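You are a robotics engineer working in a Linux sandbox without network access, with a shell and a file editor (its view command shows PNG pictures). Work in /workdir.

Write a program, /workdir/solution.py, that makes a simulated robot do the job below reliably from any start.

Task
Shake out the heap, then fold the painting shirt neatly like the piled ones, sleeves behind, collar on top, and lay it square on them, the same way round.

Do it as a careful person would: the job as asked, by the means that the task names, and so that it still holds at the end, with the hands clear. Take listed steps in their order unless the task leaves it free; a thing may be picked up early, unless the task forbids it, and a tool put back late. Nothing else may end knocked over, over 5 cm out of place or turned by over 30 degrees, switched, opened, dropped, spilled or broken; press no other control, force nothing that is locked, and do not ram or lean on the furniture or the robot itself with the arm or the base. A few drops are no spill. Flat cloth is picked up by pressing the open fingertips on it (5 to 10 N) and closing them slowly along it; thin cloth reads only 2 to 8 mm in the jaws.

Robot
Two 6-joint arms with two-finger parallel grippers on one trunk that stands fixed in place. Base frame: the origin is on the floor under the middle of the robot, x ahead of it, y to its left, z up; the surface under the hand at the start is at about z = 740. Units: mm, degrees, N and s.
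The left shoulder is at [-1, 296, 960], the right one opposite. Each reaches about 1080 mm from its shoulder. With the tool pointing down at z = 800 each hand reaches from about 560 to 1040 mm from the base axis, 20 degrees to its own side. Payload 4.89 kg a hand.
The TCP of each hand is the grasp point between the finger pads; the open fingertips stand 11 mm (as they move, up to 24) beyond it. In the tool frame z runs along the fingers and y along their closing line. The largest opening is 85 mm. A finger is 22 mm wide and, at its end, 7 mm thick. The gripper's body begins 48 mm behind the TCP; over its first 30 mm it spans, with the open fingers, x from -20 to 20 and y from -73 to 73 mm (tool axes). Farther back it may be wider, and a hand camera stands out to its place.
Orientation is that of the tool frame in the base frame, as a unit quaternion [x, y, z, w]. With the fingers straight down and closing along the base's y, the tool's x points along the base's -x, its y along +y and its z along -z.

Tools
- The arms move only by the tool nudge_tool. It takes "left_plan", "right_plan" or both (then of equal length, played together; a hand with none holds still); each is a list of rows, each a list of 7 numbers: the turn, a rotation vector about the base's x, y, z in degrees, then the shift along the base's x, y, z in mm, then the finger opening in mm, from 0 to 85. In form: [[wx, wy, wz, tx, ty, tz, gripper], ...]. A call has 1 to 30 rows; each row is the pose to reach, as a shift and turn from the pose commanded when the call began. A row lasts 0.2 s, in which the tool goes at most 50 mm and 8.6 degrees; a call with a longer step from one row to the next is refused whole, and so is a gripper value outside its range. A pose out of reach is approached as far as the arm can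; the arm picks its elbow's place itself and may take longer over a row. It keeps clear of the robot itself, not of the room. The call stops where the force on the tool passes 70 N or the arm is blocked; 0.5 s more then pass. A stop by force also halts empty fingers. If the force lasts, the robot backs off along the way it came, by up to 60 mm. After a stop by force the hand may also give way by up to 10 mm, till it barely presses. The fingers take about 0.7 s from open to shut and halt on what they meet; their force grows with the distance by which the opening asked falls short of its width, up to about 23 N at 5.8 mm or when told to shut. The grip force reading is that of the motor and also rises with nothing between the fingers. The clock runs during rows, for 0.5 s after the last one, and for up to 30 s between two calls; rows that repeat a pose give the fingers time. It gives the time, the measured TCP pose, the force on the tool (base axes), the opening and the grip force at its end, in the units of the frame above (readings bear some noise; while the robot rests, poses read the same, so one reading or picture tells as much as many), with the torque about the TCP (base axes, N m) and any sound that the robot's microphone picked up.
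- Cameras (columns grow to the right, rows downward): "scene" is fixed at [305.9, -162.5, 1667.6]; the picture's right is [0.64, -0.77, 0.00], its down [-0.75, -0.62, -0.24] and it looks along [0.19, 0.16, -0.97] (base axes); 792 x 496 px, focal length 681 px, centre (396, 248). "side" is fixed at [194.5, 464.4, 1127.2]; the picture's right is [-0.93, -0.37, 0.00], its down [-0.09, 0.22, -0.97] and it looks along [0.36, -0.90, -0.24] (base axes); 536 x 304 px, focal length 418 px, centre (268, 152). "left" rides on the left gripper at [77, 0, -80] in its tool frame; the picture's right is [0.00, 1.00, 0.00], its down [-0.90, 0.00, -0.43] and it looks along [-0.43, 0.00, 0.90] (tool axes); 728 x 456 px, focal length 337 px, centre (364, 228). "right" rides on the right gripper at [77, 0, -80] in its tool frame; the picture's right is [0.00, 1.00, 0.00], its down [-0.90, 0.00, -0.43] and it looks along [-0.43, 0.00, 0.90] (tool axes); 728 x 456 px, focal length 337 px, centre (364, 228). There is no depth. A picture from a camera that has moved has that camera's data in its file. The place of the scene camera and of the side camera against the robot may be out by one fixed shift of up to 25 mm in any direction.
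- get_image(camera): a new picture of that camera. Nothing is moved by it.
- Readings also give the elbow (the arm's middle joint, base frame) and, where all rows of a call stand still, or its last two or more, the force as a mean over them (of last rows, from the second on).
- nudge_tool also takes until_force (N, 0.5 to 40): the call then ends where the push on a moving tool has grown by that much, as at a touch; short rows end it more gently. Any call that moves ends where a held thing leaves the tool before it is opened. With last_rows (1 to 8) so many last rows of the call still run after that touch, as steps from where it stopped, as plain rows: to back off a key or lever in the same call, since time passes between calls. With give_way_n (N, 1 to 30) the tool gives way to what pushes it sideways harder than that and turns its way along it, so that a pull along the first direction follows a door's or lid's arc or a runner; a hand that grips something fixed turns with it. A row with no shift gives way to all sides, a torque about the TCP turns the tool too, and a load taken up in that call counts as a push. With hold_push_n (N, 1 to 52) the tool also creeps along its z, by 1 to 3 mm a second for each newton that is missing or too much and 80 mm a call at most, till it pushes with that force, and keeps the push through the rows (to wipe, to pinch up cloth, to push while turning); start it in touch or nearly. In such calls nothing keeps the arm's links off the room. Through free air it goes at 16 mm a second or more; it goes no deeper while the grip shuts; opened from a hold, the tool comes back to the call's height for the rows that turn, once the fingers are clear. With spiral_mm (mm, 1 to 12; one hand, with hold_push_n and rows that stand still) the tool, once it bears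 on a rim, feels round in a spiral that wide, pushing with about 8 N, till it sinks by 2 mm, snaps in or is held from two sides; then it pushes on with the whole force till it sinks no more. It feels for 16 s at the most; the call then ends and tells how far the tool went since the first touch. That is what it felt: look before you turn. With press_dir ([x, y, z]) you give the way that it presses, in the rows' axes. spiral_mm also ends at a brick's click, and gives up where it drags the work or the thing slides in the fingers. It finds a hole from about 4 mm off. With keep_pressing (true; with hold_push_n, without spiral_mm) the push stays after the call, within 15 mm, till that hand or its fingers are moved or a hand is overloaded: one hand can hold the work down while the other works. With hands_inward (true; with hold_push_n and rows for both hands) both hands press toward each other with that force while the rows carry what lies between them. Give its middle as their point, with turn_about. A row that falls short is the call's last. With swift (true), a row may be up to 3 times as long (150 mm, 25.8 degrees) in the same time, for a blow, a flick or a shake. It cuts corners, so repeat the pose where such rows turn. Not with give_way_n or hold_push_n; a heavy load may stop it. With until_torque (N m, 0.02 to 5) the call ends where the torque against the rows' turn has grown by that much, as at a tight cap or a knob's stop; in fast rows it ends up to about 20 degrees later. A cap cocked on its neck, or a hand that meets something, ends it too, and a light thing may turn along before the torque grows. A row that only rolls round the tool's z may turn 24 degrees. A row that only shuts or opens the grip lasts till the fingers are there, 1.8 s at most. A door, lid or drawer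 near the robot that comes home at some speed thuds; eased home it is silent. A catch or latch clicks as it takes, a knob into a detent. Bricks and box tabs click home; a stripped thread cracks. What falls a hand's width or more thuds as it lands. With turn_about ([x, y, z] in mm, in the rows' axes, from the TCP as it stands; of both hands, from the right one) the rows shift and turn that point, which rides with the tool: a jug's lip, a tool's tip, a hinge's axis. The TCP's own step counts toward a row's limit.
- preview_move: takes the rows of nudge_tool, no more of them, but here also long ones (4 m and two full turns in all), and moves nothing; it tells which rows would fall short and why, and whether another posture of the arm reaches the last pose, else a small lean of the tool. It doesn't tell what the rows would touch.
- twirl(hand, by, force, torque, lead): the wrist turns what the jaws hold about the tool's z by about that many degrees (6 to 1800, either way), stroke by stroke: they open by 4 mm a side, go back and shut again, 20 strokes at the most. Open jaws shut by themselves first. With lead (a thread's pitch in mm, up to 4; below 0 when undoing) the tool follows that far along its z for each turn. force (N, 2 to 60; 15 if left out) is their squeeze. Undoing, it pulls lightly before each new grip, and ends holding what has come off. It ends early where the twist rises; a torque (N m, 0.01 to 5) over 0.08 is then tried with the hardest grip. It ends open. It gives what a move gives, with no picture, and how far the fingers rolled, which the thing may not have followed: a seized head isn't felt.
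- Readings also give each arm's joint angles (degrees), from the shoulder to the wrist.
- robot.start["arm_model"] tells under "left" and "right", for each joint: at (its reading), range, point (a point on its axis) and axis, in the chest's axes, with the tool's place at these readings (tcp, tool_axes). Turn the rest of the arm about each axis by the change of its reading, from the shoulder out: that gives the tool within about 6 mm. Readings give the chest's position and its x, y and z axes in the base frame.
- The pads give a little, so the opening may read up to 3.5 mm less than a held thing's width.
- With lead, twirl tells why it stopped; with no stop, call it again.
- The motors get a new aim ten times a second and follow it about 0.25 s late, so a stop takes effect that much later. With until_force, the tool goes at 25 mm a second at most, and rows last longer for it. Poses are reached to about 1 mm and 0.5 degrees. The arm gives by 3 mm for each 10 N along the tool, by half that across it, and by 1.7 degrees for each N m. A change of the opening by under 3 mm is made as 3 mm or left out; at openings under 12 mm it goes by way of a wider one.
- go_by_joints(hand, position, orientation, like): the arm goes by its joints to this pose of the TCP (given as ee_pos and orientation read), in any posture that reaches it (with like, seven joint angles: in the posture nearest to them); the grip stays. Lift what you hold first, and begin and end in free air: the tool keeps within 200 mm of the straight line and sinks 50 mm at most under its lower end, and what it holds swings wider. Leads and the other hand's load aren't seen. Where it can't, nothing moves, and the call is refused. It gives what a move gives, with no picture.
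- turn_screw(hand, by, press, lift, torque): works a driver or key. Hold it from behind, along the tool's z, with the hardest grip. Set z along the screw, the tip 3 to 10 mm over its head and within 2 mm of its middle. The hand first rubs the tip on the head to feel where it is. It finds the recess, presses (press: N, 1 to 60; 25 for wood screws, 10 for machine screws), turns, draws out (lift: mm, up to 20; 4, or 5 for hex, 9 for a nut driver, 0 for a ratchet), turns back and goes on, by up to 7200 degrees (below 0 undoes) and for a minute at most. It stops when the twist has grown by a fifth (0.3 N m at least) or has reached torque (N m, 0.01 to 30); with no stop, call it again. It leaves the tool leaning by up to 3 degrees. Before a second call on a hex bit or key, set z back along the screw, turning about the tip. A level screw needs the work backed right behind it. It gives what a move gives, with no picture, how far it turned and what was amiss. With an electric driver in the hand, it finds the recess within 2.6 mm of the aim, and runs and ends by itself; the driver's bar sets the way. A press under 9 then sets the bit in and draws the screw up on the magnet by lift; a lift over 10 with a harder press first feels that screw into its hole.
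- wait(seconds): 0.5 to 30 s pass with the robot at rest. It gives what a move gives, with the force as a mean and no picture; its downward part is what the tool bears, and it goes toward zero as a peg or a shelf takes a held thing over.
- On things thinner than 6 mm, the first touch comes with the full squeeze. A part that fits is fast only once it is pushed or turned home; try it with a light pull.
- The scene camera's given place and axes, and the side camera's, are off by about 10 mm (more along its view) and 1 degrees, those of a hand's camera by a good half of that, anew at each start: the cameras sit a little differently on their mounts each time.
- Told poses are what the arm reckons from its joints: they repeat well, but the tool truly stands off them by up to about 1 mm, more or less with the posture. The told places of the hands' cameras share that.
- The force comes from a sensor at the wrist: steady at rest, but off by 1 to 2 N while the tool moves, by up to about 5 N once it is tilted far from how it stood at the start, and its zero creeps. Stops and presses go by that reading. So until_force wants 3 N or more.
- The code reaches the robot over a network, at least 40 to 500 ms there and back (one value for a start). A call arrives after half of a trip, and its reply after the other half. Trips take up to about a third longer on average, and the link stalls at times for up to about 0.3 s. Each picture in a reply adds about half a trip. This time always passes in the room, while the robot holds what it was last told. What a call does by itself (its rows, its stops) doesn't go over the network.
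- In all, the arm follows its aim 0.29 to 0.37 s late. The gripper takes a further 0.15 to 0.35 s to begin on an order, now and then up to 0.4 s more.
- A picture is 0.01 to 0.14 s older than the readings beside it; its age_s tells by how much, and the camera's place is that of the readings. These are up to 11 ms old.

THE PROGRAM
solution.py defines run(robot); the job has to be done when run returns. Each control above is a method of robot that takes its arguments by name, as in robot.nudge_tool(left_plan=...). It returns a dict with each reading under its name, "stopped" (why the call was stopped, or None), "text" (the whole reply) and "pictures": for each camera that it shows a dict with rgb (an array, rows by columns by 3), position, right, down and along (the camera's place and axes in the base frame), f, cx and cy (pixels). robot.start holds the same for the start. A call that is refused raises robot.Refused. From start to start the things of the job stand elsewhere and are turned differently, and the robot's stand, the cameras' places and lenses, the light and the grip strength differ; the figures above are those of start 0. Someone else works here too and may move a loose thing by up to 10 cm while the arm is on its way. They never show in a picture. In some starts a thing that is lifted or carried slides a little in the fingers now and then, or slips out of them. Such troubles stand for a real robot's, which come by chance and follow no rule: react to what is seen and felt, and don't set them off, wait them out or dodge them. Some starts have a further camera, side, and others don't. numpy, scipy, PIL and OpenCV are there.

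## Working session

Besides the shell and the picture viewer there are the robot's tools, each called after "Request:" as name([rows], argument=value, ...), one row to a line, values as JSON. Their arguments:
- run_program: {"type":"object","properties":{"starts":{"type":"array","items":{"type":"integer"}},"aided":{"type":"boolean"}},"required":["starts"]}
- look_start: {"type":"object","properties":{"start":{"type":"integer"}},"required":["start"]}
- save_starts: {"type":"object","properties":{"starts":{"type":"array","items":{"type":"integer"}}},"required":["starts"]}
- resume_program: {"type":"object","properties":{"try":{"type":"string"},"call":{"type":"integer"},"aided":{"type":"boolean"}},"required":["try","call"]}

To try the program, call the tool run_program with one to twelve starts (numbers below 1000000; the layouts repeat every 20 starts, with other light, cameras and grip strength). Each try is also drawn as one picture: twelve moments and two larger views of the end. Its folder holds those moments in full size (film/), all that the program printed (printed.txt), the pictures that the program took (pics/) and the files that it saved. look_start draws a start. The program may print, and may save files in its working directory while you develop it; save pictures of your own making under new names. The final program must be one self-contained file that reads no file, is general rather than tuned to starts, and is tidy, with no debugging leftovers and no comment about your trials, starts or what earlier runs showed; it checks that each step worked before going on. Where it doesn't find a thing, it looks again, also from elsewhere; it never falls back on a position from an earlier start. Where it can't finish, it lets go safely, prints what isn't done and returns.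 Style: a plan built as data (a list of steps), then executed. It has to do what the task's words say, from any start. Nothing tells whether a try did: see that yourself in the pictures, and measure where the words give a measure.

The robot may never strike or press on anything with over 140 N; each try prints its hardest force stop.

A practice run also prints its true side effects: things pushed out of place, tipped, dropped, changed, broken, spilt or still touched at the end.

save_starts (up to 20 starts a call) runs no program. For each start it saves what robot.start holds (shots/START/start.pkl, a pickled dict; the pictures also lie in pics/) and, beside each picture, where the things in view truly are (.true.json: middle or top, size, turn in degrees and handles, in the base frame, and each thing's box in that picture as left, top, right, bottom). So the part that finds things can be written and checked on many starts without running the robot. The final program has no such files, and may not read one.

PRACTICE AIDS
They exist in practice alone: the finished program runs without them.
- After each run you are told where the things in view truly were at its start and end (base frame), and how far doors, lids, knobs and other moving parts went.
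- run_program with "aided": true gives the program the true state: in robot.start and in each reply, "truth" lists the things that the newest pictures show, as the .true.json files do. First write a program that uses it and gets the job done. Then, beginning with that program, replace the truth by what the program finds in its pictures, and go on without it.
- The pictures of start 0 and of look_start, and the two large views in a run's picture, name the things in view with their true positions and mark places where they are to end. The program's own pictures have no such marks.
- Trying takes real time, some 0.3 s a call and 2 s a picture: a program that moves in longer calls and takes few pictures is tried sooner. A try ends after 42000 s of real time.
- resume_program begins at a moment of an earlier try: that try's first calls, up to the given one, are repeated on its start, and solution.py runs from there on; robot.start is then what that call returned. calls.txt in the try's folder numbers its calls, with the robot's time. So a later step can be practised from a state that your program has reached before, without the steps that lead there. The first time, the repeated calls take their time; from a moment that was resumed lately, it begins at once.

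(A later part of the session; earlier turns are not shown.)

Request:
run_program(starts=[65,76,69,73,20,31,37,27,50,59,58,42], aided=true)

```text
start 65: the program ran to its end; ended at 458 s after 245 calls; force stops 0; side effects: none; picture: runs/027_start65/film.png
truly, at the start (base frame, mm): yellow painting shirt middle [473.0, -211.0, 772.0], its own corners (two of the hem, then the upper outer ends) [[394.0, -215.0, 741.0], [466.0, -207.0, 741.0], [523.0, -309.0, 741.0], [418.0, -134.0, 741.0]], the middle of its top edge [557.0, -233.0, 745.0], 20% lying open; folded painting shirt middle [466.0, -688.0, 771.0], turned -114.0 degrees; folded painting shirt middle [475.0, -684.0, 750.0], turned -117.0 degrees
truly, at the end (base frame, mm): yellow painting shirt middle [492.0, 1.0, 745.0], its own corners (two of the hem, then the upper outer ends) [[717.0, 148.0, 743.0], [715.0, -154.0, 755.0], [396.0, -139.0, 741.0], [430.0, 199.0, 748.0]], the middle of its top edge [291.0, 5.0, 742.0], 91% lying open; folded painting shirt middle [466.0, -688.0, 771.0], turned -114.0 degrees; folded painting shirt middle [475.0, -684.0, 750.0], turned -117.0 degrees
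Not done: fold in the left side (the fingers missed the cloth)

start 76: the program ran to its end; ended at 405 s after 204 calls; force stops 7, the hardest at 111 N; side effects: shirt pile was pushed out of place; picture: runs/027_start76/film.png
truly, at the start (base frame, mm): yellow painting shirt middle [417.0, -129.0, 772.0], its own corners (two of the hem, then the upper outer ends) [[496.0, -124.0, 741.0], [424.0, -133.0, 741.0], [368.0, -31.0, 741.0], [472.0, -206.0, 741.0]], the middle of its top edge [333.0, -107.0, 745.0], 20% lying open; folded painting shirt middle [416.0, -636.0, 771.0], turned -98.0 degrees; folded painting shirt middle [426.0, -640.0, 750.0], turned -101.0 degrees
truly, at the end (base frame, mm): yellow painting shirt middle [397.0, -709.0, 793.0], its own corners (two of the hem, then the upper outer ends) [[493.0, -685.0, 795.0], [482.0, -785.0, 791.0], [391.0, -739.0, 794.0], [408.0, -663.0, 791.0]], the middle of its top edge [493.0, -744.0, 798.0], 28% lying open; folded painting shirt middle [413.0, -697.0, 771.0], turned -90.0 degrees; folded painting shirt middle [423.0, -696.0, 750.0], turned -93.0 degrees
Not done: have the pile back in its place (stopped in row 12 (right hand): the force on the tool passed its limit at 75 N (the readings are from after the stop); the commanded pose is now the measured one)

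start 69: the program ran to its end; ended at 154 s after 98 calls; force stops 9, the hardest at 166 N; side effects: none; picture: runs/027_start69/film.png
truly, at the start (base frame, mm): yellow painting shirt middle [417.0, -129.0, 772.0], its own corners (two of the hem, then the upper outer ends) [[496.0, -124.0, 741.0], [424.0, -133.0, 741.0], [368.0, -31.0, 741.0], [472.0, -206.0, 741.0]], the middle of its top edge [333.0, -107.0, 745.0], 20% lying open; folded painting shirt middle [329.0, -493.0, 771.0], turned -82.0 degrees; folded painting shirt middle [341.0, -483.0, 750.0], turned -85.0 degrees
truly, at the end (base frame, mm): yellow painting shirt middle [399.0, -3.0, 748.0], its own corners (two of the hem, then the upper outer ends) [[577.0, -134.0, 744.0], [568.0, 164.0, 742.0], [334.0, 222.0, 745.0], [337.0, -237.0, 749.0]], the middle of its top edge [407.0, -4.0, 742.0], 64% lying open; folded painting shirt middle [329.0, -493.0, 771.0], turned -82.0 degrees; folded painting shirt middle [341.0, -483.0, 750.0], turned -85.0 degrees
Not done: shake the shirt out and spread it face down (stopped in row 1 (right hand): the force on the tool passed its limit at 70 N (the readings are from after the stop); the commanded pose is now the measured one)

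start 73: the program ran to its end; ended at 208 s after 120 calls; force stops 0; side effects: none; picture: runs/027_start73/film.png
truly, at the start (base frame, mm): yellow painting shirt middle [423.0, -111.0, 772.0], its own corners (two of the hem, then the upper outer ends) [[344.0, -115.0, 741.0], [416.0, -107.0, 741.0], [472.0, -209.0, 741.0], [368.0, -34.0, 741.0]], the middle of its top edge [507.0, -133.0, 745.0], 20% lying open; folded painting shirt middle [356.0, -520.0, 771.0], turned -69.0 degrees; folded painting shirt middle [364.0, -512.0, 750.0], turned -72.0 degrees
truly, at the end (base frame, mm): yellow painting shirt middle [351.0, -521.0, 795.0], its own corners (two of the hem, then the upper outer ends) [[429.0, -439.0, 797.0], [467.0, -515.0, 794.0], [343.0, -555.0, 798.0], [332.0, -492.0, 793.0]], the middle of its top edge [441.0, -483.0, 787.0], 28% lying open; folded painting shirt middle [358.0, -520.0, 771.0], turned -69.0 degrees; folded painting shirt middle [366.0, -511.0, 750.0], turned -72.0 degrees

start 20: the program ran to its end; ended at 143 s after 99 calls; force stops 10, the hardest at 141 N; side effects: none; picture: runs/027_start20/film.png
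truly, at the start (base frame, mm): yellow painting shirt middle [467.0, -179.0, 772.0], its own corners (two of the hem, then the upper outer ends) [[546.0, -174.0, 741.0], [474.0, -183.0, 741.0], [418.0, -81.0, 741.0], [522.0, -256.0, 741.0]], the middle of its top edge [383.0, -157.0, 745.0], 20% lying open; folded painting shirt middle [446.0, -648.0, 771.0], turned -104.0 degrees; folded painting shirt middle [456.0, -648.0, 750.0], turned -107.0 degrees
truly, at the end (base frame, mm): yellow painting shirt middle [396.0, -43.0, 747.0], its own corners (two of the hem, then the upper outer ends) [[606.0, -152.0, 742.0], [554.0, 147.0, 742.0], [299.0, 174.0, 741.0], [357.0, -287.0, 743.0]], the middle of its top edge [398.0, -45.0, 742.0], 70% lying open; folded painting shirt middle [446.0, -648.0, 771.0], turned -104.0 degrees; folded painting shirt middle [456.0, -648.0, 750.0], turned -107.0 degrees
Not done: shake the shirt out and spread it face down (stopped in row 7 (right hand): the force on the tool passed its limit at 141 N (the readings are from after the stop); the commanded pose is now the measured one)

start 31: the program ran to its end; ended at 467 s after 281 calls; force stops 1, the hardest at 101 N; side effects: none; picture: runs/027_start31/film.png
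truly, at the start (base frame, mm): yellow painting shirt middle [423.0, -111.0, 772.0], its own corners (two of the hem, then the upper outer ends) [[344.0, -115.0, 741.0], [416.0, -107.0, 741.0], [472.0, -209.0, 741.0], [368.0, -34.0, 741.0]], the middle of its top edge [507.0, -133.0, 745.0], 20% lying open; folded painting shirt middle [405.0, -538.0, 771.0], turned -121.0 degrees; folded painting shirt middle [413.0, -536.0, 750.0], turned -123.0 degrees
truly, at the end (base frame, mm): yellow painting shirt middle [450.0, 37.0, 746.0], its own corners (two of the hem, then the upper outer ends) [[640.0, -153.0, 751.0], [688.0, 155.0, 748.0], [413.0, 178.0, 750.0], [316.0, -166.0, 753.0]], the middle of its top edge [287.0, 81.0, 743.0], 84% lying open; folded painting shirt middle [405.0, -539.0, 771.0], turned -120.0 degrees; folded painting shirt middle [413.0, -536.0, 750.0], turned -123.0 degrees
Not done: shake the shirt out and spread it face down (stopped in row 7 (right hand): the force on the tool passed its limit at 101 N (the readings are from after the stop); the commanded pose is now the measured one)

start 37: the program ran to its end; ended at 186 s after 132 calls; force stops 8, the hardest at 148 N; side effects: none; picture: runs/027_start37/film.png
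truly, at the start (base frame, mm): yellow painting shirt middle [417.0, -129.0, 772.0], its own corners (two of the hem, then the upper outer ends) [[496.0, -125.0, 741.0], [424.0, -133.0, 741.0], [368.0, -31.0, 741.0], [472.0, -206.0, 741.0]], the middle of its top edge [333.0, -107.0, 745.0], 20% lying open; folded painting shirt middle [358.0, -544.0, 771.0], turned -75.0 degrees; folded painting shirt middle [368.0, -532.0, 750.0], turned -77.0 degrees
truly, at the end (base frame, mm): yellow painting shirt middle [392.0, -63.0, 748.0], its own corners (two of the hem, then the upper outer ends) [[609.0, -147.0, 743.0], [524.0, 152.0, 749.0], [259.0, 128.0, 751.0], [326.0, -299.0, 741.0]], the middle of its top edge [402.0, -70.0, 742.0], 69% lying open; folded painting shirt middle [358.0, -544.0, 771.0], turned -75.0 degrees; folded painting shirt middle [368.0, -532.0, 750.0], turned -77.0 degrees
Not done: shake the shirt out and spread it face down (stopped in row 1 (right hand): the force on the tool passed its limit at 103 N (the readings are from after the stop); the commanded pose is now the measured one)

start 27: the program ran to its end; ended at 309 s after 148 calls; force stops 0; side effects: none; picture: runs/027_start27/film.png
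truly, at the start (base frame, mm): yellow painting shirt middle [423.0, -111.0, 772.0], its own corners (two of the hem, then the upper outer ends) [[344.0, -115.0, 741.0], [416.0, -107.0, 741.0], [472.0, -209.0, 741.0], [368.0, -34.0, 741.0]], the middle of its top edge [507.0, -133.0, 745.0], 20% lying open; folded painting shirt middle [356.0, -473.0, 771.0], turned -92.0 degrees; folded painting shirt middle [366.0, -472.0, 750.0], turned -95.0 degrees; washing tub middle [845.0, 2.0, 1405.0], turned -91.0 degrees
truly, at the end (base frame, mm): yellow painting shirt middle [347.0, -472.0, 795.0], its own corners (two of the hem, then the upper outer ends) [[454.0, -434.0, 791.0], [446.0, -519.0, 791.0], [340.0, -480.0, 789.0], [339.0, -430.0, 791.0]], the middle of its top edge [457.0, -482.0, 783.0], 27% lying open; folded painting shirt middle [358.0, -473.0, 771.0], turned -92.0 degrees; folded painting shirt middle [368.0, -472.0, 750.0], turned -95.0 degrees

start 50: the program ran to its end; ended at 397 s after 204 calls; force stops 0; side effects: none; picture: runs/027_start50/film.png
truly, at the start (base frame, mm): yellow painting shirt middle [423.0, -111.0, 772.0], its own corners (two of the hem, then the upper outer ends) [[344.0, -115.0, 741.0], [416.0, -107.0, 741.0], [472.0, -209.0, 741.0], [368.0, -34.0, 741.0]], the middle of its top edge [507.0, -133.0, 745.0], 20% lying open; folded painting shirt middle [385.0, -490.0, 771.0], turned -105.0 degrees; folded painting shirt middle [394.0, -490.0, 750.0], turned -108.0 degrees
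truly, at the end (base frame, mm): yellow painting shirt middle [384.0, -481.0, 795.0], its own corners (two of the hem, then the upper outer ends) [[508.0, -454.0, 794.0], [465.0, -534.0, 800.0], [363.0, -513.0, 795.0], [404.0, -449.0, 787.0]], the middle of its top edge [440.0, -510.0, 814.0], 27% lying open; folded painting shirt middle [393.0, -469.0, 771.0], turned -90.0 degrees; folded painting shirt middle [403.0, -466.0, 750.0], turned -93.0 degrees
Not done: have the pile back in its place (stopped in row 2 (right hand): the held thing left the tool; the commanded pose is now the measured one)

start 59: the program ran to its end; ended at 374 s after 198 calls; force stops 5, the hardest at 89 N; side effects: none; picture: runs/027_start59/film.png
truly, at the start (base frame, mm): yellow painting shirt middle [417.0, -229.0, 772.0], its own corners (two of the hem, then the upper outer ends) [[496.0, -224.0, 741.0], [424.0, -233.0, 741.0], [368.0, -131.0, 741.0], [472.0, -306.0, 741.0]], the middle of its top edge [333.0, -207.0, 745.0], 20% lying open; folded painting shirt middle [374.0, -635.0, 771.0], turned -118.0 degrees; folded painting shirt middle [383.0, -632.0, 750.0], turned -120.0 degrees
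truly, at the end (base frame, mm): yellow painting shirt middle [381.0, -639.0, 794.0], its own corners (two of the hem, then the upper outer ends) [[494.0, -623.0, 790.0], [451.0, -721.0, 791.0], [366.0, -683.0, 798.0], [383.0, -598.0, 799.0]], the middle of its top edge [477.0, -681.0, 786.0], 28% lying open; folded painting shirt middle [388.0, -633.0, 771.0], turned -100.0 degrees; folded painting shirt middle [398.0, -635.0, 750.0], turned -102.0 degrees
Not done: have the pile back in its place (stopped in row 6 (right hand): the held thing left the tool; the commanded pose is now the measured one)

start 58: the program ran to its end; ended at 179 s after 108 calls; force stops 9, the hardest at 191 N; side effects: none; picture: runs/027_start58/film.png
truly, at the start (base frame, mm): yellow painting shirt middle [417.0, -229.0, 772.0], its own corners (two of the hem, then the upper outer ends) [[496.0, -224.0, 741.0], [424.0, -233.0, 741.0], [368.0, -131.0, 741.0], [472.0, -306.0, 741.0]], the middle of its top edge [333.0, -207.0, 745.0], 20% lying open; folded painting shirt middle [400.0, -629.0, 771.0], turned -80.0 degrees; folded painting shirt middle [411.0, -617.0, 750.0], turned -82.0 degrees
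truly, at the end (base frame, mm): yellow painting shirt middle [397.0, -14.0, 748.0], its own corners (two of the hem, then the upper outer ends) [[581.0, -146.0, 742.0], [573.0, 151.0, 742.0], [317.0, 212.0, 741.0], [328.0, -252.0, 746.0]], the middle of its top edge [402.0, -15.0, 742.0], 67% lying open; folded painting shirt middle [400.0, -629.0, 771.0], turned -80.0 degrees; folded painting shirt middle [411.0, -617.0, 750.0], turned -82.0 degrees
Not done: shake the shirt out and spread it face down (stopped in row 7 (left hand): the force on the tool passed its limit at 160 N (the readings are from after the stop); the commanded pose is now the measured one)

start 42: the program ran to its end; ended at 245 s after 135 calls; force stops 9, the hardest at 166 N; side effects: none; picture: runs/027_start42/film.png
truly, at the start (base frame, mm): yellow painting shirt middle [417.0, -129.0, 772.0], its own corners (two of the hem, then the upper outer ends) [[496.0, -124.0, 741.0], [424.0, -133.0, 741.0], [368.0, -31.0, 741.0], [472.0, -206.0, 741.0]], the middle of its top edge [333.0, -107.0, 745.0], 20% lying open; folded painting shirt middle [403.0, -513.0, 771.0], turned -56.0 degrees; folded painting shirt middle [408.0, -508.0, 750.0], turned -59.0 degrees
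truly, at the end (base frame, mm): yellow painting shirt middle [392.0, 51.0, 747.0], its own corners (two of the hem, then the upper outer ends) [[551.0, -142.0, 742.0], [611.0, 160.0, 742.0], [343.0, 296.0, 741.0], [254.0, -155.0, 743.0]], the middle of its top edge [399.0, 50.0, 742.0], 69% lying open; folded painting shirt middle [403.0, -513.0, 771.0], turned -56.0 degrees; folded painting shirt middle [408.0, -508.0, 750.0], turned -59.0 degrees
Not done: shake the shirt out and spread it face down (stopped in row 7 (right hand): the force on the tool passed its limit at 143 N (the readings are from after the stop); the commanded pose is now the measured one)
```

```bash
cd /workdir; for n in 69 42; do echo "#### $n"; cut -c1-250 runs/027_start$n/log.txt | head -48; done
```

```text
#### 69
== find the pile 0.0
   preview right hand would fall short: row 1 (row 1: the arm would meet the robot's body; short by 35.0 mm and 17.0 degrees; another posture of the arm reaches 
   mount 6 [-4.94, -0.62, 0.43, 0.38, 0.27, 0.39] [[282.6, -457.5, 776.3], [286.4, -483.9, 774.5], [290.2, -510.4, 773.6], [293.7, -536.9, 775.7]] 0.1
   pile [442.2, -475.5] 8.0 775.0
== shake the shirt out and spread it face down 19.9
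   hem None 3.6
   ends [366.7, -15.5] [485.9, -227.2] 29.4
   choice 12
[pinched] t=37.3  l:[373, -28, 745, -60, -6, 11] F[0.0, -0.2, 8.1] g2.2 r:[480, -215, 743, 119, 6, -11] F[1.3, 0.2, 7.0] g3.0
[taut] t=48.3  l:[500, 258, 1106, -90, 0, 0] F[0.3, -3.7, -0.3] g2.2 r:[500, -260, 1106, 90, 0, 0] F[-0.2, 3.8, -0.7] g3.0
   choice 0
[laid] t=55.1  l:[340, 259, 766, -90, 0, 0] F[0.6, -3.0, 0.4] g2.2 r:[340, -259, 766, 90, 0, 0] F[0.2, 2.0, -0.3] g3.0
   truth [[577, -134, 744], [568, 164, 742], [334, 221, 741], [353, -236, 744]] [407, -4, 742] 0.6 770.0
   hem [[580.5, -141.1], [568.5, 158.5]] 0.7
   handed [0.1, -1.0] -87.7
   ends [334.6, 235.9] [335.9, -255.5] 0.2
   choice 12
[STOPPED] t=69.7 stopped in row 7 (right hand): the force on the tool passed its limit at 166 N (the readin l:[334, 222, 743, -90, 0, 12] F[0.0, -0.7, 1.2] g3.0 r:[336, -242, 744, -90, 0, -12] F[0.6, 0.6, 0.0] g2.2
TROUBLE shake the shirt out and spread it face down (stopped in row 7 (right hand): the force on the tool passed its limit at 166 N (the readings are from after the stop); the commanded pose is now the measured one)
== shake the shirt out and spread it face down 75.3
   truth [[577, -134, 744], [568, 164, 742], [330, 221, 741], [340, -236, 744]] [407, -4, 742] 0.6 770.0
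   hem [[581.1, -141.1], [569.2, 158.3]] 0.7
   handed [0.1, -1.0] -87.7
   ends [331.4, 236.0] [335.2, -254.5] 0.4
   choice 12
[STOPPED] t=85.1 stopped in row 7 (right hand): the force on the tool passed its limit at 137 N (the readin l:[331, 222, 744, -90, 0, 12] F[-0.2, -0.5, 0.9] g3.0 r:[335, -242, 743, -90, 0, -12] F[-10.6, -4.7, 32.1] g2.2
TROUBLE shake the shirt out and spread it face down (stopped in row 7 (right hand): the force on the tool passed its limit at 137 N (the readings are from after the stop); the commanded pose is now the measured one)
== shake the shirt out and spread it face down 89.8
   truth [[577, -134, 744], [568, 164, 742], [328, 221, 741], [341, -236, 746]] [407, -4, 742] 0.6 770.0
   hem [[580.2, -141.7], [568.0, 159.1]] 0.7
   handed [0.1, -1.0] -87.7
   ends [328.0, 236.6] [333.4, -254.3] 0.6
   choice 12
[STOPPED] t=99.7 stopped in row 7 (right hand): the force on the tool passed its limit at 78 N (the reading l:[328, 223, 743, -89, 0, 12] F[0.2, -0.5, 0.6] g3.7 r:[334, -241, 743, -89, 0, -12] F[-0.5, 0.0, -0.7] g3.0
TROUBLE shake the shirt out and spread it face down (stopped in row 7 (right hand): the force on the tool passed its limit at 78 N (the readings are from after the stop); the commanded pose is now the measured one)
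== shake the shirt out and spread it face down 104.6
   truth [[577, -134, 744], [568, 164, 742], [330, 221, 744], [339, -236, 747]] [407, -4, 742] 0.6 770.0
   hem [[580.1, -141.8], [569.2, 157.8]] 0.7
   handed [0.1, -1.0] -87.9
   ends [331.6, 237.5] [331.4, -253.5] -0.0
   choice 12
[STOPPED] t=114.4 stopped in row 7 (right hand): the force on the tool passed its limit at 138 N (the readin l:[331, 224, 743, -90, 0, 12] F[0.9, -0.7, 0.9] g3.3 r:[333, -240, 744, -90, 0, -11] F[3.6, 1.1, 2.3] g3.0
TROUBLE shake the shirt out and spread it face down (stopped in row 7 (right hand): the force on the tool passed its limit at 138 N (the readings are from after the stop); the commanded pose is now the measured one)
[STOPPED] t=115.7 stopped in row 1 (right hand): the force on the tool passed its limit at 71 N (the reading l:[331, 224, 743, -90, 0, 12] F[0.0, -0.2, 1.1] g24.4 r:[332, -240, 743, -90, 0, -11] F[1.6, 0.9, -0.2] g11.8
TROUBLE shake the shirt out and spread it face down (stopped in row 1 (right hand): the force on the tool passed its limit at 71 N (the readings are from after the stop); the commanded pose is now the measured one)
== shake the shirt out and spread it face down 120.4
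   truth [[577, -134, 744], [568, 164, 742], [333, 222, 745], [337, -237, 748]] [407, -4, 742] 0.6 770.0
   hem [[580.6, -141.0], [568.0, 158.1]] 0.7
#### 42
== find the pile 0.0
   mount 7 [-2.62, 1.55, 1.71, -0.8, 0.05, -0.01] [[345.6, -501.4, 776.4], [360.9, -523.3, 774.7], [375.9, -545.4, 773.8], [390.7, -567.7, 775.8]] 0.6
   pile [496.8, -447.0] 34.2 775.2
== shake the shirt out and spread it face down 26.8
   hem None 3.6
   ends [367.2, -14.8] [486.9, -225.2] 29.6
   choice 12
[pinched] t=46.1  l:[374, -28, 744, -60, -6, 11] F[-1.3, -1.5, 7.6] g2.4 r:[480, -214, 743, 120, 6, -10] F[-2.1, -1.6, 9.0] g3.6
[taut] t=57.6  l:[501, 259, 1107, -90, 0, 0] F[0.3, -4.1, -0.7] g2.4 r:[501, -259, 1106, 90, 0, 0] F[0.3, 3.8, -0.6] g3.6
   choice 0
[laid] t=64.9  l:[341, 258, 767, -90, 0, 0] F[0.6, -3.3, -0.2] g2.4 r:[340, -260, 766, 90, 0, 0] F[-0.1, 3.0, -0.3] g3.6
   truth [[551, -142, 742], [611, 159, 742], [359, 292, 741], [288, -156, 743]] [402, 50, 742] 0.7 769.0
   hem [[550.9, -139.2], [610.4, 157.2]] 0.9
   handed [-0.2, -1.0] -101.4
   ends [353.8, 307.1] [278.3, -167.2] -9.0
   choice 12
[STOPPED] t=81.8 stopped in row 7 (right hand): the force on the tool passed its limit at 150 N (the readin l:[351, 294, 742, -99, 2, 11] F[-1.3, -0.2, 0.4] g3.2 r:[280, -155, 743, -99, -1, -12] F[-0.7, -2.3, -1.4] g3.2
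TROUBLE shake the shirt out and spread it face down (stopped in row 7 (right hand): the force on the tool passed its limit at 150 N (the readings are from after the stop); the commanded pose is now the measured one)
== shake the shirt out and spread it face down 87.3
   truth [[551, -142, 742], [611, 159, 742], [355, 293, 741], [279, -155, 743]] [402, 50, 742] 0.7 769.0
   hem [[551.9, -139.4], [610.5, 157.1]] 0.9
   handed [-0.2, -1.0] -101.2
   ends [354.5, 303.6] [274.8, -168.8] -9.6
   choice 12
[STOPPED] t=99.0 stopped in row 7 (left hand): the force on the tool passed its limit at 166 N (the reading l:[352, 291, 742, -99, 2, 11] F[-1.5, 0.9, 0.3] g3.2 r:[277, -156, 743, -100, -2, -11] F[0.0, 0.3, 2.6] g3.2
TROUBLE shake the shirt out and spread it face down (stopped in row 7 (left hand): the force on the tool passed its limit at 166 N (the readings are from after the stop); the commanded pose is now the measured one)
== shake the shirt out and spread it face down 105.1
   truth [[551, -142, 742], [611, 159, 742], [353, 294, 741], [276, -155, 744]] [402, 50, 742] 0.7 770.0
   hem [[551.5, -138.8], [609.6, 157.8]] 0.9
   handed [-0.2, -1.0] -101.1
   ends [354.3, 307.0] [270.3, -168.7] -10.0
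   choice 12
[STOPPED] t=116.9 stopped in row 7 (left hand): the force on the tool passed its limit at 115 N (the reading l:[351, 294, 743, -100, 2, 12] F[-0.8, 0.2, -1.1] g3.2 r:[272, -155, 743, -100, -2, -12] F[-0.3, -0.2, 0.7] g3.2
TROUBLE shake the shirt out and spread it face down (stopped in row 7 (left hand): the force on the tool passed its limit at 115 N (the readings are from after the stop); the commanded pose is now the measured one)
== shake the shirt out and spread it face down 123.8
   truth [[551, -142, 742], [611, 159, 742], [348, 295, 741], [272, -155, 744]] [402, 50, 742] 0.7 770.0
   truth [[551, -142, 742], [611, 159, 742], [348, 295, 741], [272, -155, 744]] [402, 50, 742] 0.7 770.0
   hem [[551.7, -139.3], [610.5, 157.2]] 0.9
   handed [-0.2, -1.0] -101.2
   ends [351.0, 308.6] [267.3, -167.9] -10.0
   choice 12
[STOPPED] t=137.5 stopped in row 7 (left hand): the force on the tool passed its limit at 94 N (the readings l:[348, 296, 744, -100, 2, 12] F[-0.5, -0.1, 1.0] g3.2 r:[270, -155, 743, -101, -2, -11] F[0.9, -0.4, -0.2] g3.2
TROUBLE shake the shirt out and spread it face down (stopped in row 7 (left hand): the force on the tool passed its limit at 94 N (the readings are from after the stop); the commanded pose is now the measured one)
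== shake the shirt out and spread it face down 144.3
   truth [[551, -142, 742], [611, 159, 742], [347, 295, 741], [269, -155, 744]] [402, 51, 742] 0.7 771.0
   truth [[551, -142, 742], [611, 159, 742], [347, 295, 741], [269, -155, 744]] [402, 51, 742] 0.7 771.0
   hem [[550.6, -139.3], [609.6, 158.6]] 0.8
   handed [-0.2, -1.0] -101.2
```

```bash
cd /workdir && grep -n "def pinch" -A32 main_v2.py; grep -n "def take_ends" -A14 main_v2.py; grep -n "def take(" -A28 main_v2.py; sed -n 28,40p runs/027_start69/calls.txt | cut -c1-900
```

```text
247:    def pinch(self, grips, slide=0, least=1.0):
248-        """Press the open fingers down `slide` mm short of grips, slide them there, and shut them."""
249-        back = {h: toward(heading(p[4:6])) * slide for h, p in grips.items()}
250-        self.move({h: [changed(p, back[h], undercut(p) + rise) for rise in (35, 4)] for h, p in grips.items()})
251-        ways = {}
252-        for hand in grips:
253-            way = [changed(self.pose(hand), -back[hand] * share) for share in (0, 0, 0, .33, .67, 1)[:6 if slide else 2]]
254-            ways[hand] = way + [changed(way[-1], opening=0)]
255-        self.move(ways, hold_push_n=7, press_dir=[0, 0, -1])
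256-        self.say('pinched')  #DEV
257-        if min(map(self.width, grips)) < least:
258-            raise Missed('the fingers missed the cloth')
259-
260-    def check_hold(self, least=1.0):
261-        if min(map(self.width, HANDS)) < least:
262-            raise Trouble('the cloth slipped out of the fingers')
263-
264-    def release(self, hands=HANDS):
265-        self.move({h: release_way(self.pose(h)) for h in hands})
266-
267-    def picture(self):
268-        reply = self.robot.get_image(camera='right')
269-        for t in reply.get('truth') or []:  #DEV
270-            if 'own_corners' in t and t['top_z'] != 851: log('   truth', *[np.array(t[k]).astype(int).tolist() for k in ('own_corners', 'neck')], t['lies_open'], t['top_z'])  #DEV
271-        return reply['pictures']['right']
272-    def say(self, tag):  #DEV
273-        l = self.reading  #DEV
274-        log(f"[{tag}] t={l['time']} {(l.get('stopped') or '')[:90]}", *[f"{h[0]}:{np.round(self.pose(h)[:6]).astype(int).tolist()} F{l[h+'_wrist_force']} g{self.width(h)}" for h in HANDS])  #DEV
275-
276-
277-# ---------------------------------------------------------------- seeing
278-
279-def camera(picture, mount):
583:    def take_ends(self, ends, last_turn=0):
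584-        """Pinch two ends of the shirt from above; ends[0] is for the left hand."""
585-        line = unit(ends[0] - ends[1])
586-        turn, inset = wrap(heading(line) - 90), 14 + 8 * self.misses
587-        self.rolls = rolls_for(turn, last_turn)
588-        log('   ends', *ends, turn)  #DEV
589-        self.take(lambda lean: {h: pose(end - line * SIDE[h] * inset, TABLE + 2, turn + self.rolls[h], line * SIDE[h] * lean, 36)
590-                                for h, end in zip(HANDS, ends)}, leans=(12, 6, 0))
591-
592-    def withdraw(self):
593-        """Take the empty hands back to their own sides, the nearer one first if they stand in line."""
594-        arms = self.arms
595-        now = {h: arms.pose(h) for h in HANDS}
596-        far, near = sorted(HANDS, key=lambda h: -now[h][0])
597-        home = {'left': PARKED['left'], 'right': pose((450, -200), 1020, opening=85)}
551:    def take(self, grips_at, slide=0, least=1.0, leans=LEANS):
552-        """Bring both hands over grips_at(lean), with the most lean in reach, and pinch."""
553-        arms = self.arms
554-        grips = grips_at(leans[0])
555-        far, near = sorted(HANDS, key=lambda h: -grips[h][0])
556-        in_line = grips[far][0] - grips[near][0] > abs(grips[far][1] - grips[near][1])
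557-        ready = {h: pose((450, SIDE[h] * 230), 990, grips[h][3], opening=grips[h][6]) for h in HANDS}
558-        arms.fly(**ready)
559-
560-        def slide_at(lean):
561-            return slide if lean >= 30 else 0       # steeper fingers would jam on the table
562-
563-        def entry(lean):
564-            ways = {}
565-            for hand, grip in grips_at(lean).items():
566-                short = changed(grip, toward(heading(grip[4:6])) * slide_at(lean))
567-                above = changed(short, rise=70)
568-                ways[hand] = [ready[near] if in_line and hand == near else above, above, short]
569-            return ways
570-
571-        lean = arms.first_in_reach(leans, entry)
572-        arms.fly(**{h: way[:1 + in_line] for h, way in entry(lean).items()})
573-        arms.pinch(grips_at(lean), slide_at(lean), least)
574-        self.misses = 0
575-
576-    def take_edge(self, spots, outs, yaws):
577-        """Take the edge of the cloth at two spots, from outside."""
578-        inset = 9 + 5 * self.misses
579-        inset += 4 * (self.n % 3)  #DEV
28 26.7 s nudge_tool
29 26.8 s preview_move
30 29.0 s nudge_tool
31 30.3 s nudge_tool
32 37.3 s nudge_tool
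33 38.5 s nudge_tool
34 41.4 s nudge_tool
35 48.3 s nudge_tool
36 50.5 s nudge_tool
37 50.7 s preview_move
38 55.1 s nudge_tool
39 57.8 s nudge_tool
40 59.8 s nudge_tool
```

```bash
cd /workdir && ls runs | grep -E "^02[3-7]" | tr '\n' ' '; echo; for d in runs/024_*; do echo "## $d"; grep -E "ends|pinched|STOPPED" $d/log.txt | head -6 | cut -c1-200; done | head -60
```

```text
023_start0 023_start1 023_start11 023_start16 023_start18 023_start19 023_start2 023_start3 023_start4 023_start5 023_start7 023_start9 024_start0 024_start1 024_start11 024_start16 024_start18 024_start19 024_start2 024_start3 024_start4 024_start5 024_start7 024_start9 025_start0 025_start1 025_start11 025_start16 025_start17 025_start18 025_start19 025_start2 025_start3 025_start4 025_start5 025_start9 026_start0 026_start16 026_start19 026_start20 026_start25 026_start36 026_start39 026_start40 026_start45 026_start5 026_start56 026_start59 027_start20 027_start27 027_start31 027_start37 027_start42 027_start50 027_start58 027_start59 027_start65 027_start69 027_start73 027_start76 
## runs/024_start0
   ends [419.4, -65.1] [538.8, -277.1] 29.4
[pinched] t=36.4  l:[427, -78, 745, -61, -6, 10] F[-0.2, 1.6, 6.5] g2.3 r:[532, -265, 743, 119, 6, -10] F[-0.9, 0.4, 5.4] g4.7
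   ends [303.8, 189.1] [339.4, -284.8] 4.3
[pinched] t=65.9  l:[305, 175, 743, -86, -1, 12] F[-0.1, 0.4, 5.7] g3.6 r:[338, -271, 742, -86, 1, -12] F[0.0, 0.5, 4.5] g3.6
   ends [751.0, 6.7] [289.4, -5.1] -88.5
[pinched] t=92.0  l:[737, 6, 743, 2, 12, 0] F[-2.1, 2.3, 7.6] g2.3 r:[303, -5, 743, 2, -12, 0] F[0.6, -0.5, 7.5] g4.4
## runs/024_start1
   ends [365.3, -14.4] [486.7, -224.6] 30.0
[pinched] t=37.9  l:[372, -27, 744, -60, -6, 11] F[-1.1, 0.6, 5.9] g2.8 r:[480, -212, 742, 120, 6, -10] F[-1.8, 0.8, 8.3] g3.2
   ends [279.0, 164.2] [339.3, -295.7] 7.5
[pinched] t=69.3  l:[281, 150, 744, -83, -1, 12] F[-1.8, 1.6, 11.9] g2.4 r:[337, -282, 743, -82, 2, -12] F[-0.9, 0.3, 6.7] g2.8
   ends [759.6, -20.8] [285.4, -13.1] -90.9
[pinched] t=96.0  l:[746, -21, 743, -1, 12, 0] F[-2.2, 1.1, 6.3] g2.8 r:[300, -13, 744, -1, -12, 0] F[-0.4, -1.2, 4.5] g2.8
## runs/024_start11
   ends [353.9, -14.9] [475.8, -226.6] 29.9
[pinched] t=41.2  l:[361, -28, 742, -60, -6, 10] F[-0.4, 0.9, 7.6] g3.6 r:[470, -214, 744, 119, 6, -11] F[-0.1, 0.9, 7.0] g2.1
[pinched] t=74.3  l:[574, 140, 746, -100, 35, -7] F[1.4, -0.6, 5.4] g1.5 r:[522, -141, 746, 79, 35, -7] F[0.9, 2.3, 6.1] g2.5
[pinched] t=109.9  l:[706, 141, 744, 2, -1, 36] F[1.6, -0.2, 5.7] g2.9 r:[395, 170, 744, 2, -1, 35] F[1.3, -1.2, 5.3] g1.5
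[pinched] t=138.0  l:[410, -184, 743, 3, 2, -35] F[-0.7, 0.3, 5.1] g1.5 r:[711, -134, 744, 3, 2, -35] F[0.8, 1.0, 5.4] g2.5
[pinched] t=162.6  l:[706, 81, 747, -76, 34, 9] F[1.6, -0.6, 6.2] g4.0 r:[714, -75, 744, 81, 35, -5] F[1.0, 3.1, 6.8] g2.9
## runs/024_start16
   ends [366.3, -16.4] [485.9, -226.2] 29.7
[pinched] t=34.6  l:[374, -29, 744, -61, -6, 11] F[-1.1, -0.1, 9.0] g2.8 r:[480, -214, 742, 120, 6, -10] F[0.7, -1.2, 6.4] g3.6
   ends [276.4, 144.8] [370.7, -325.0] 11.3
[pinched] t=64.0  l:[279, 131, 743, -78, -3, 12] F[0.0, -1.6, 6.5] g2.8 r:[368, -312, 743, -78, 2, -12] F[-2.2, 0.1, 13.7] g2.8
   ends [752.4, -18.0] [292.1, 5.6] -92.9
[pinched] t=88.7  l:[738, -17, 742, -3, 12, -1] F[-1.2, -0.3, 6.6] g3.2 r:[307, 5, 745, -3, -12, 0] F[-0.7, -0.5, 7.2] g2.8
## runs/024_start18
   ends [365.8, -115.3] [486.7, -324.6] 30.0
[pinched] t=47.2  l:[373, -128, 744, -60, -6, 10] F[-0.6, 1.3, 6.9] g3.3 r:[480, -312, 742, 120, 6, -10] F[-1.2, 0.5, 5.7] g4.8
   ends [277.0, 163.3] [354.5, -306.2] 9.4
[pinched] t=80.6  l:[279, 150, 743, -81, -2, 12] F[-0.2, 0.1, 3.1] g2.9 r:[353, -292, 743, -81, 2, -11] F[-0.2, -0.2, 6.7] g2.4
   ends [755.1, 1.0] [292.5, 13.0] -91.5
[pinched] t=110.0  l:[742, 1, 742, -1, 12, 0] F[-1.4, 0.6, 7.8] g3.3 r:[307, 13, 743, -1, -12, 0] F[-0.7, -0.6, 6.1] g2.9
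## runs/024_start19
   ends [367.4, -115.0] [487.8, -325.1] 29.8
[pinched] t=51.0  l:[375, -127, 744, -60, -7, 11] F[-0.8, 0.2, 7.3] g2.2 r:[481, -313, 743, 120, 6, -10] F[-0.5, -0.3, 6.4] g3.0
   ends [351.8, 309.6] [285.7, -155.8] -8.1
[pinched] t=86.8  l:[351, 296, 740, -98, 1, 12] F[0.6, -0.4, 6.3] g3.3 r:[288, -142, 743, -98, -2, -12] F[-0.7, -0.1, 5.3] g3.0
   ends [747.0, 4.9] [283.0, -22.6] -86.6
[pinched] t=122.4  l:[733, 4, 742, 3, 12, 1] F[-3.0, 1.1, 8.0] g3.0 r:[297, -21, 743, 3, -12, -1] F[0.4, -1.7, 5.8] g5.5
## runs/024_start2
   ends [365.6, -14.8] [486.8, -225.1] 30.0
[pinched] t=38.5  l:[373, -27, 744, -60, -6, 11] F[-0.6, 0.8, 7.3] g1.9 r:[480, -213, 742, 120, 6, -10] F[-1.9, -3.2, 7.6] g2.9
   ends [355.4, 297.1] [314.7, -178.1] -4.9
[pinched] t=70.1  l:[354, 283, 743, -95, 1, 12] F[-0.5, -0.5, 6.4] g2.9 r:[316, -164, 742, -95, -1, -12] F[-1.1, -0.9, 6.8] g2.4
   ends [759.3, -5.6] [284.8, -11.7] -89.3
[pinched] t=99.5  l:[745, -6, 742, 1, 12, 0] F[-2.0, 0.3, 7.2] g1.9 r:[299, -11, 742, 1, -12, 0] F[-0.8, -1.7, 8.7] g3.6
## runs/024_start3
   ends [365.3, -14.6] [484.9, -225.2] 29.6
[pinched] t=36.1  l:[373, -27, 744, -61, -6, 11] F[-2.0, 1.1, 6.5] g2.0 r:[478, -213, 742, 120, 6, -10] F[-2.0, 0.2, 8.7] g3.5
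   ends [284.6, 166.6] [340.1, -295.7] 6.8
[pinched] t=64.6  l:[286, 153, 744, -83, -1, 12] F[-2.4, 0.0, 8.2] g2.4 r:[338, -282, 743, -83, 2, -12] F[-0.8, 1.1, 8.0] g2.9
   ends [743.9, 12.5] [281.2, -17.5] -86.3
[pinched] t=90.1  l:[730, 11, 743, 3, 12, 1] F[-2.2, 0.3, 6.4] g2.9 r:[296, -16, 743, 4, -13, -1] F[-0.1, -0.5, 7.0] g2.9
## runs/024_start4
   ends [365.9, -17.6] [485.0, -226.6] 29.7
[pinched] t=32.8  l:[372, -29, 745, -60, -6, 10] F[-0.8, 0.7, 6.1] g3.2 r:[478, -214, 742, 120, 6, -11] F[-1.5, -0.8, 5.8] g2.3
   ends [284.4, 178.1] [342.0, -285.8] 7.1
```

```bash
cd /workdir && for n in 20 37 58 31 76 59 50; do echo "#### $n"; grep -B2 -E "STOPPED" runs/027_start$n/log.txt | sed -e 's/stopped in //; s/the force on the tool passed its limit//' | cut -c1-210 | head -9; done
```

```text
#### 20
   ends [334.7, 235.2] [331.0, -259.0] -0.4
   choice 12
[STOPPED] t=64.7 row 7 (right hand):  at 119 N (the readin l:[335, 221, 743, -90, 0, 12] F[0.8, -0.1, 1.1] g3.1 r:[330, -246, 743, -90, 0, -12] F[-2.3, -1.3, 0.1] g3.1
TROUBLE shake the shirt out and spread it face down (row 7 (right hand):  at 119 N (the readings are from after the stop); the commanded pose is now the measured one)
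[STOPPED] t=66.1 row 1 (right hand):  at 102 N (the readin l:[335, 221, 743, -90, 0, 12] F[0.1, 0.0, 0.4] g16.7 r:[330, -246, 743, -90, 0, -12] F[-2.2, -1.1, 0.4] g8.1
--
   ends [332.7, 234.3] [328.9, -258.4] -0.4
   choice 12
[STOPPED] t=80.2 row 7 (left hand):  at 88 N (the readings l:[332, 221, 743, -91, 0, 12] F[0.5, 0.0, 2.2] g3.7 r:[329, -246, 743, -90, 0, -12] F[-0.8, -2.1, -1.4] g4.7
#### 37
   ends [282.8, 142.7] [354.6, -321.7] 8.8
   choice 12
[STOPPED] t=68.2 row 7 (right hand):  at 96 N (the reading l:[285, 129, 743, -81, -2, 12] F[0.2, -0.7, 1.2] g4.3 r:[352, -308, 742, -81, 2, -12] F[-12.9, -2.2, 42.8] g2.0
--
   ends [280.0, 143.3] [353.8, -319.0] 9.1
   choice 12
[STOPPED] t=84.2 row 7 (right hand):  at 124 N (the readin l:[282, 130, 743, -81, -2, 12] F[1.0, -0.4, 0.5] g3.6 r:[352, -306, 743, -81, 2, -11] F[0.0, 0.5, 0.4] g2.3
--
   ends [275.9, 143.0] [351.0, -316.9] 9.3
#### 58
   ends [325.9, 228.1] [332.0, -262.4] 0.7
   choice 12
[STOPPED] t=71.4 row 7 (right hand):  at 146 N (the readin l:[326, 215, 742, -89, 0, 12] F[-10.1, 5.8, 29.1] g16.8 r:[332, -249, 742, -89, 0, -12] F[0.1, 0.9, 10.3] g3.2
--
   ends [322.2, 225.0] [329.6, -266.3] 0.9
   choice 12
[STOPPED] t=87.2 row 7 (right hand):  at 158 N (the readin l:[322, 212, 743, -89, 0, 12] F[-1.1, 2.3, -0.9] g2.9 r:[331, -253, 743, -89, 0, -12] F[3.5, 1.0, 1.1] g3.2
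--
   ends [320.9, 226.6] [327.8, -265.9] 0.8
#### 31
   ends [425.9, 228.6] [317.1, -173.5] -15.1
   choice 12
[STOPPED] t=444.3 row 7 (right hand):  at 101 N (the readin l:[425, 215, 744, -105, 3, 12] F[-1.5, -1.1, 11.4] g6.6 r:[321, -161, 745, -105, -3, -11] F[0.7, -0.2, 5.2] g3.1
#### 76
   ends [346.0, 276.9] [304.5, -202.1] -5.0
   choice 12
[STOPPED] t=71.2 row 7 (right hand):  at 70 N (the reading l:[344, 263, 743, -95, 1, 12] F[1.2, -0.1, 1.5] g2.9 r:[306, -188, 743, -95, -1, -12] F[0.8, 0.3, 2.4] g3.1
--
[pressed] t=316.7 row 8 (right hand): the force on the tool changed by as much as was asked; the  l:[430, 370, 980, 0, 0, 0] F[0.0, 0.5, 0.7] g84.8 r:[405, -498, 775, 107, 0, 0] F[-0.3, 0.4, 4.2] g85.2
[slid] t=321.3  l:[430, 370, 980, 0, 0, 0] F[0.0, 0.8, 0.9] g84.8 r:[417, -634, 772, 82, 0, 0] F[-0.2, 6.0, 14.6] g86.8
[STOPPED] t=322.7 row 2 (right hand): the held thing left the tool; the commanded pose is now the l:[430, 370, 980, 0, 0, 0] F[-0.9, 0.7, 0.2] g84.8 r:[417, -635, 856, 82, -1, 0] F[-0.1, -0.6, 0.2] g84.8
--
   off by [12.0, -138.0] -25.0
#### 59
[pressed] t=286.4 row 8 (right hand): the force on the tool changed by as much as was asked; the  l:[430, 370, 980, 0, 0, 0] F[0.2, -0.2, 0.7] g85.1 r:[406, -443, 776, 98, 0, 0] F[-0.2, -0.3, 5.6] g85.7
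[slid] t=292.1  l:[430, 370, 980, 0, 0, 0] F[0.4, 0.0, 0.4] g85.1 r:[376, -633, 773, 63, 0, 0] F[1.1, 5.4, 14.2] g87.1
[STOPPED] t=293.3 row 2 (right hand): the held thing left the tool; the commanded pose is now the l:[430, 370, 980, 0, 0, 0] F[0.7, 0.1, 0.0] g85.1 r:[375, -633, 858, 63, -1, 0] F[-0.6, -0.2, 0.4] g85.1
--
   off by [-30.8, -190.4] -35.2
[pressed] t=304.7  l:[430, 370, 980, 0, 0, 0] F[-0.3, 0.8, 0.4] g85.1 r:[406, -443, 760, 98, 0, 0] F[-0.2, 0.5, 1.0] g85.1
[STOPPED] t=307.7 row 13 (right hand):  at 88 N (the readin l:[430, 370, 980, 0, 0, 0] F[0.6, -0.3, -0.2] g85.1 r:[394, -510, 727, 86, 0, 0] F[-0.7, -0.3, 1.4] g85.1
TROUBLE have the pile back in its place (row 13 (right hand):  at 88 N (the readings are from after the stop); the commanded pose is now the measured one)
[STOPPED] t=310.3 row 6 (right hand): the held thing left the tool; the commanded pose is now the l:[430, 370, 980, 0, 0, 0] F[0.1, 0.4, -0.1] g85.1 r:[395, -509, 773, 86, 0, 0] F[0.2, 0.3, 0.3] g23.9
#### 50
[pressed] t=248.7 row 8 (right hand): the force on the tool changed by as much as was asked; the  l:[430, 370, 981, 0, 0, 0] F[-0.1, 0.5, 0.3] g85.3 r:[391, -485, 777, 81, 0, 0] F[-0.3, 0.0, 5.1] g85.3
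[slid] t=250.7  l:[430, 370, 981, 0, 0, 0] F[-0.3, 0.7, 0.3] g85.3 r:[385, -488, 774, 76, 0, 0] F[0.3, 3.5, 12.6] g86.3
[STOPPED] t=251.8 row 2 (right hand): the held thing left the tool; the commanded pose is now the l:[430, 370, 981, 0, 0, 0] F[-0.5, 0.2, -0.2] g85.3 r:[384, -488, 860, 76, 0, 1] F[0.3, 1.1, -0.2] g85.3
--
[pressed] t=263.0 row 8 (right hand): the force on the tool changed by as much as was asked; the  l:[430, 370, 980, 0, 0, 0] F[-0.2, 0.5, -0.5] g85.3 r:[391, -485, 777, 81, 0, 0] F[0.4, 0.5, 4.1] g85.7
[slid] t=265.1  l:[430, 370, 980, 0, 0, 0] F[-0.4, 0.8, -0.5] g85.3 r:[385, -488, 774, 76, 0, 0] F[-0.4, 2.3, 11.8] g86.3
[STOPPED] t=266.6 row 2 (right hand): the held thing left the tool; the commanded pose is now the l:[430, 370, 980, 0, 0, 0] F[-0.3, 0.2, 0.0] g85.3 r:[384, -488, 861, 76, 0, 0] F[0.1, 0.3, 0.1] g85.3
--
[pressed] t=289.7 row 8 (right hand): the force on the tool changed by as much as was asked; the  l:[430, 370, 980, 0, 0, 0] F[0.1, 0.1, -0.3] g85.3 r:[388, -487, 777, 80, 0, -1] F[-0.3, 1.0, 4.5] g85.7
```

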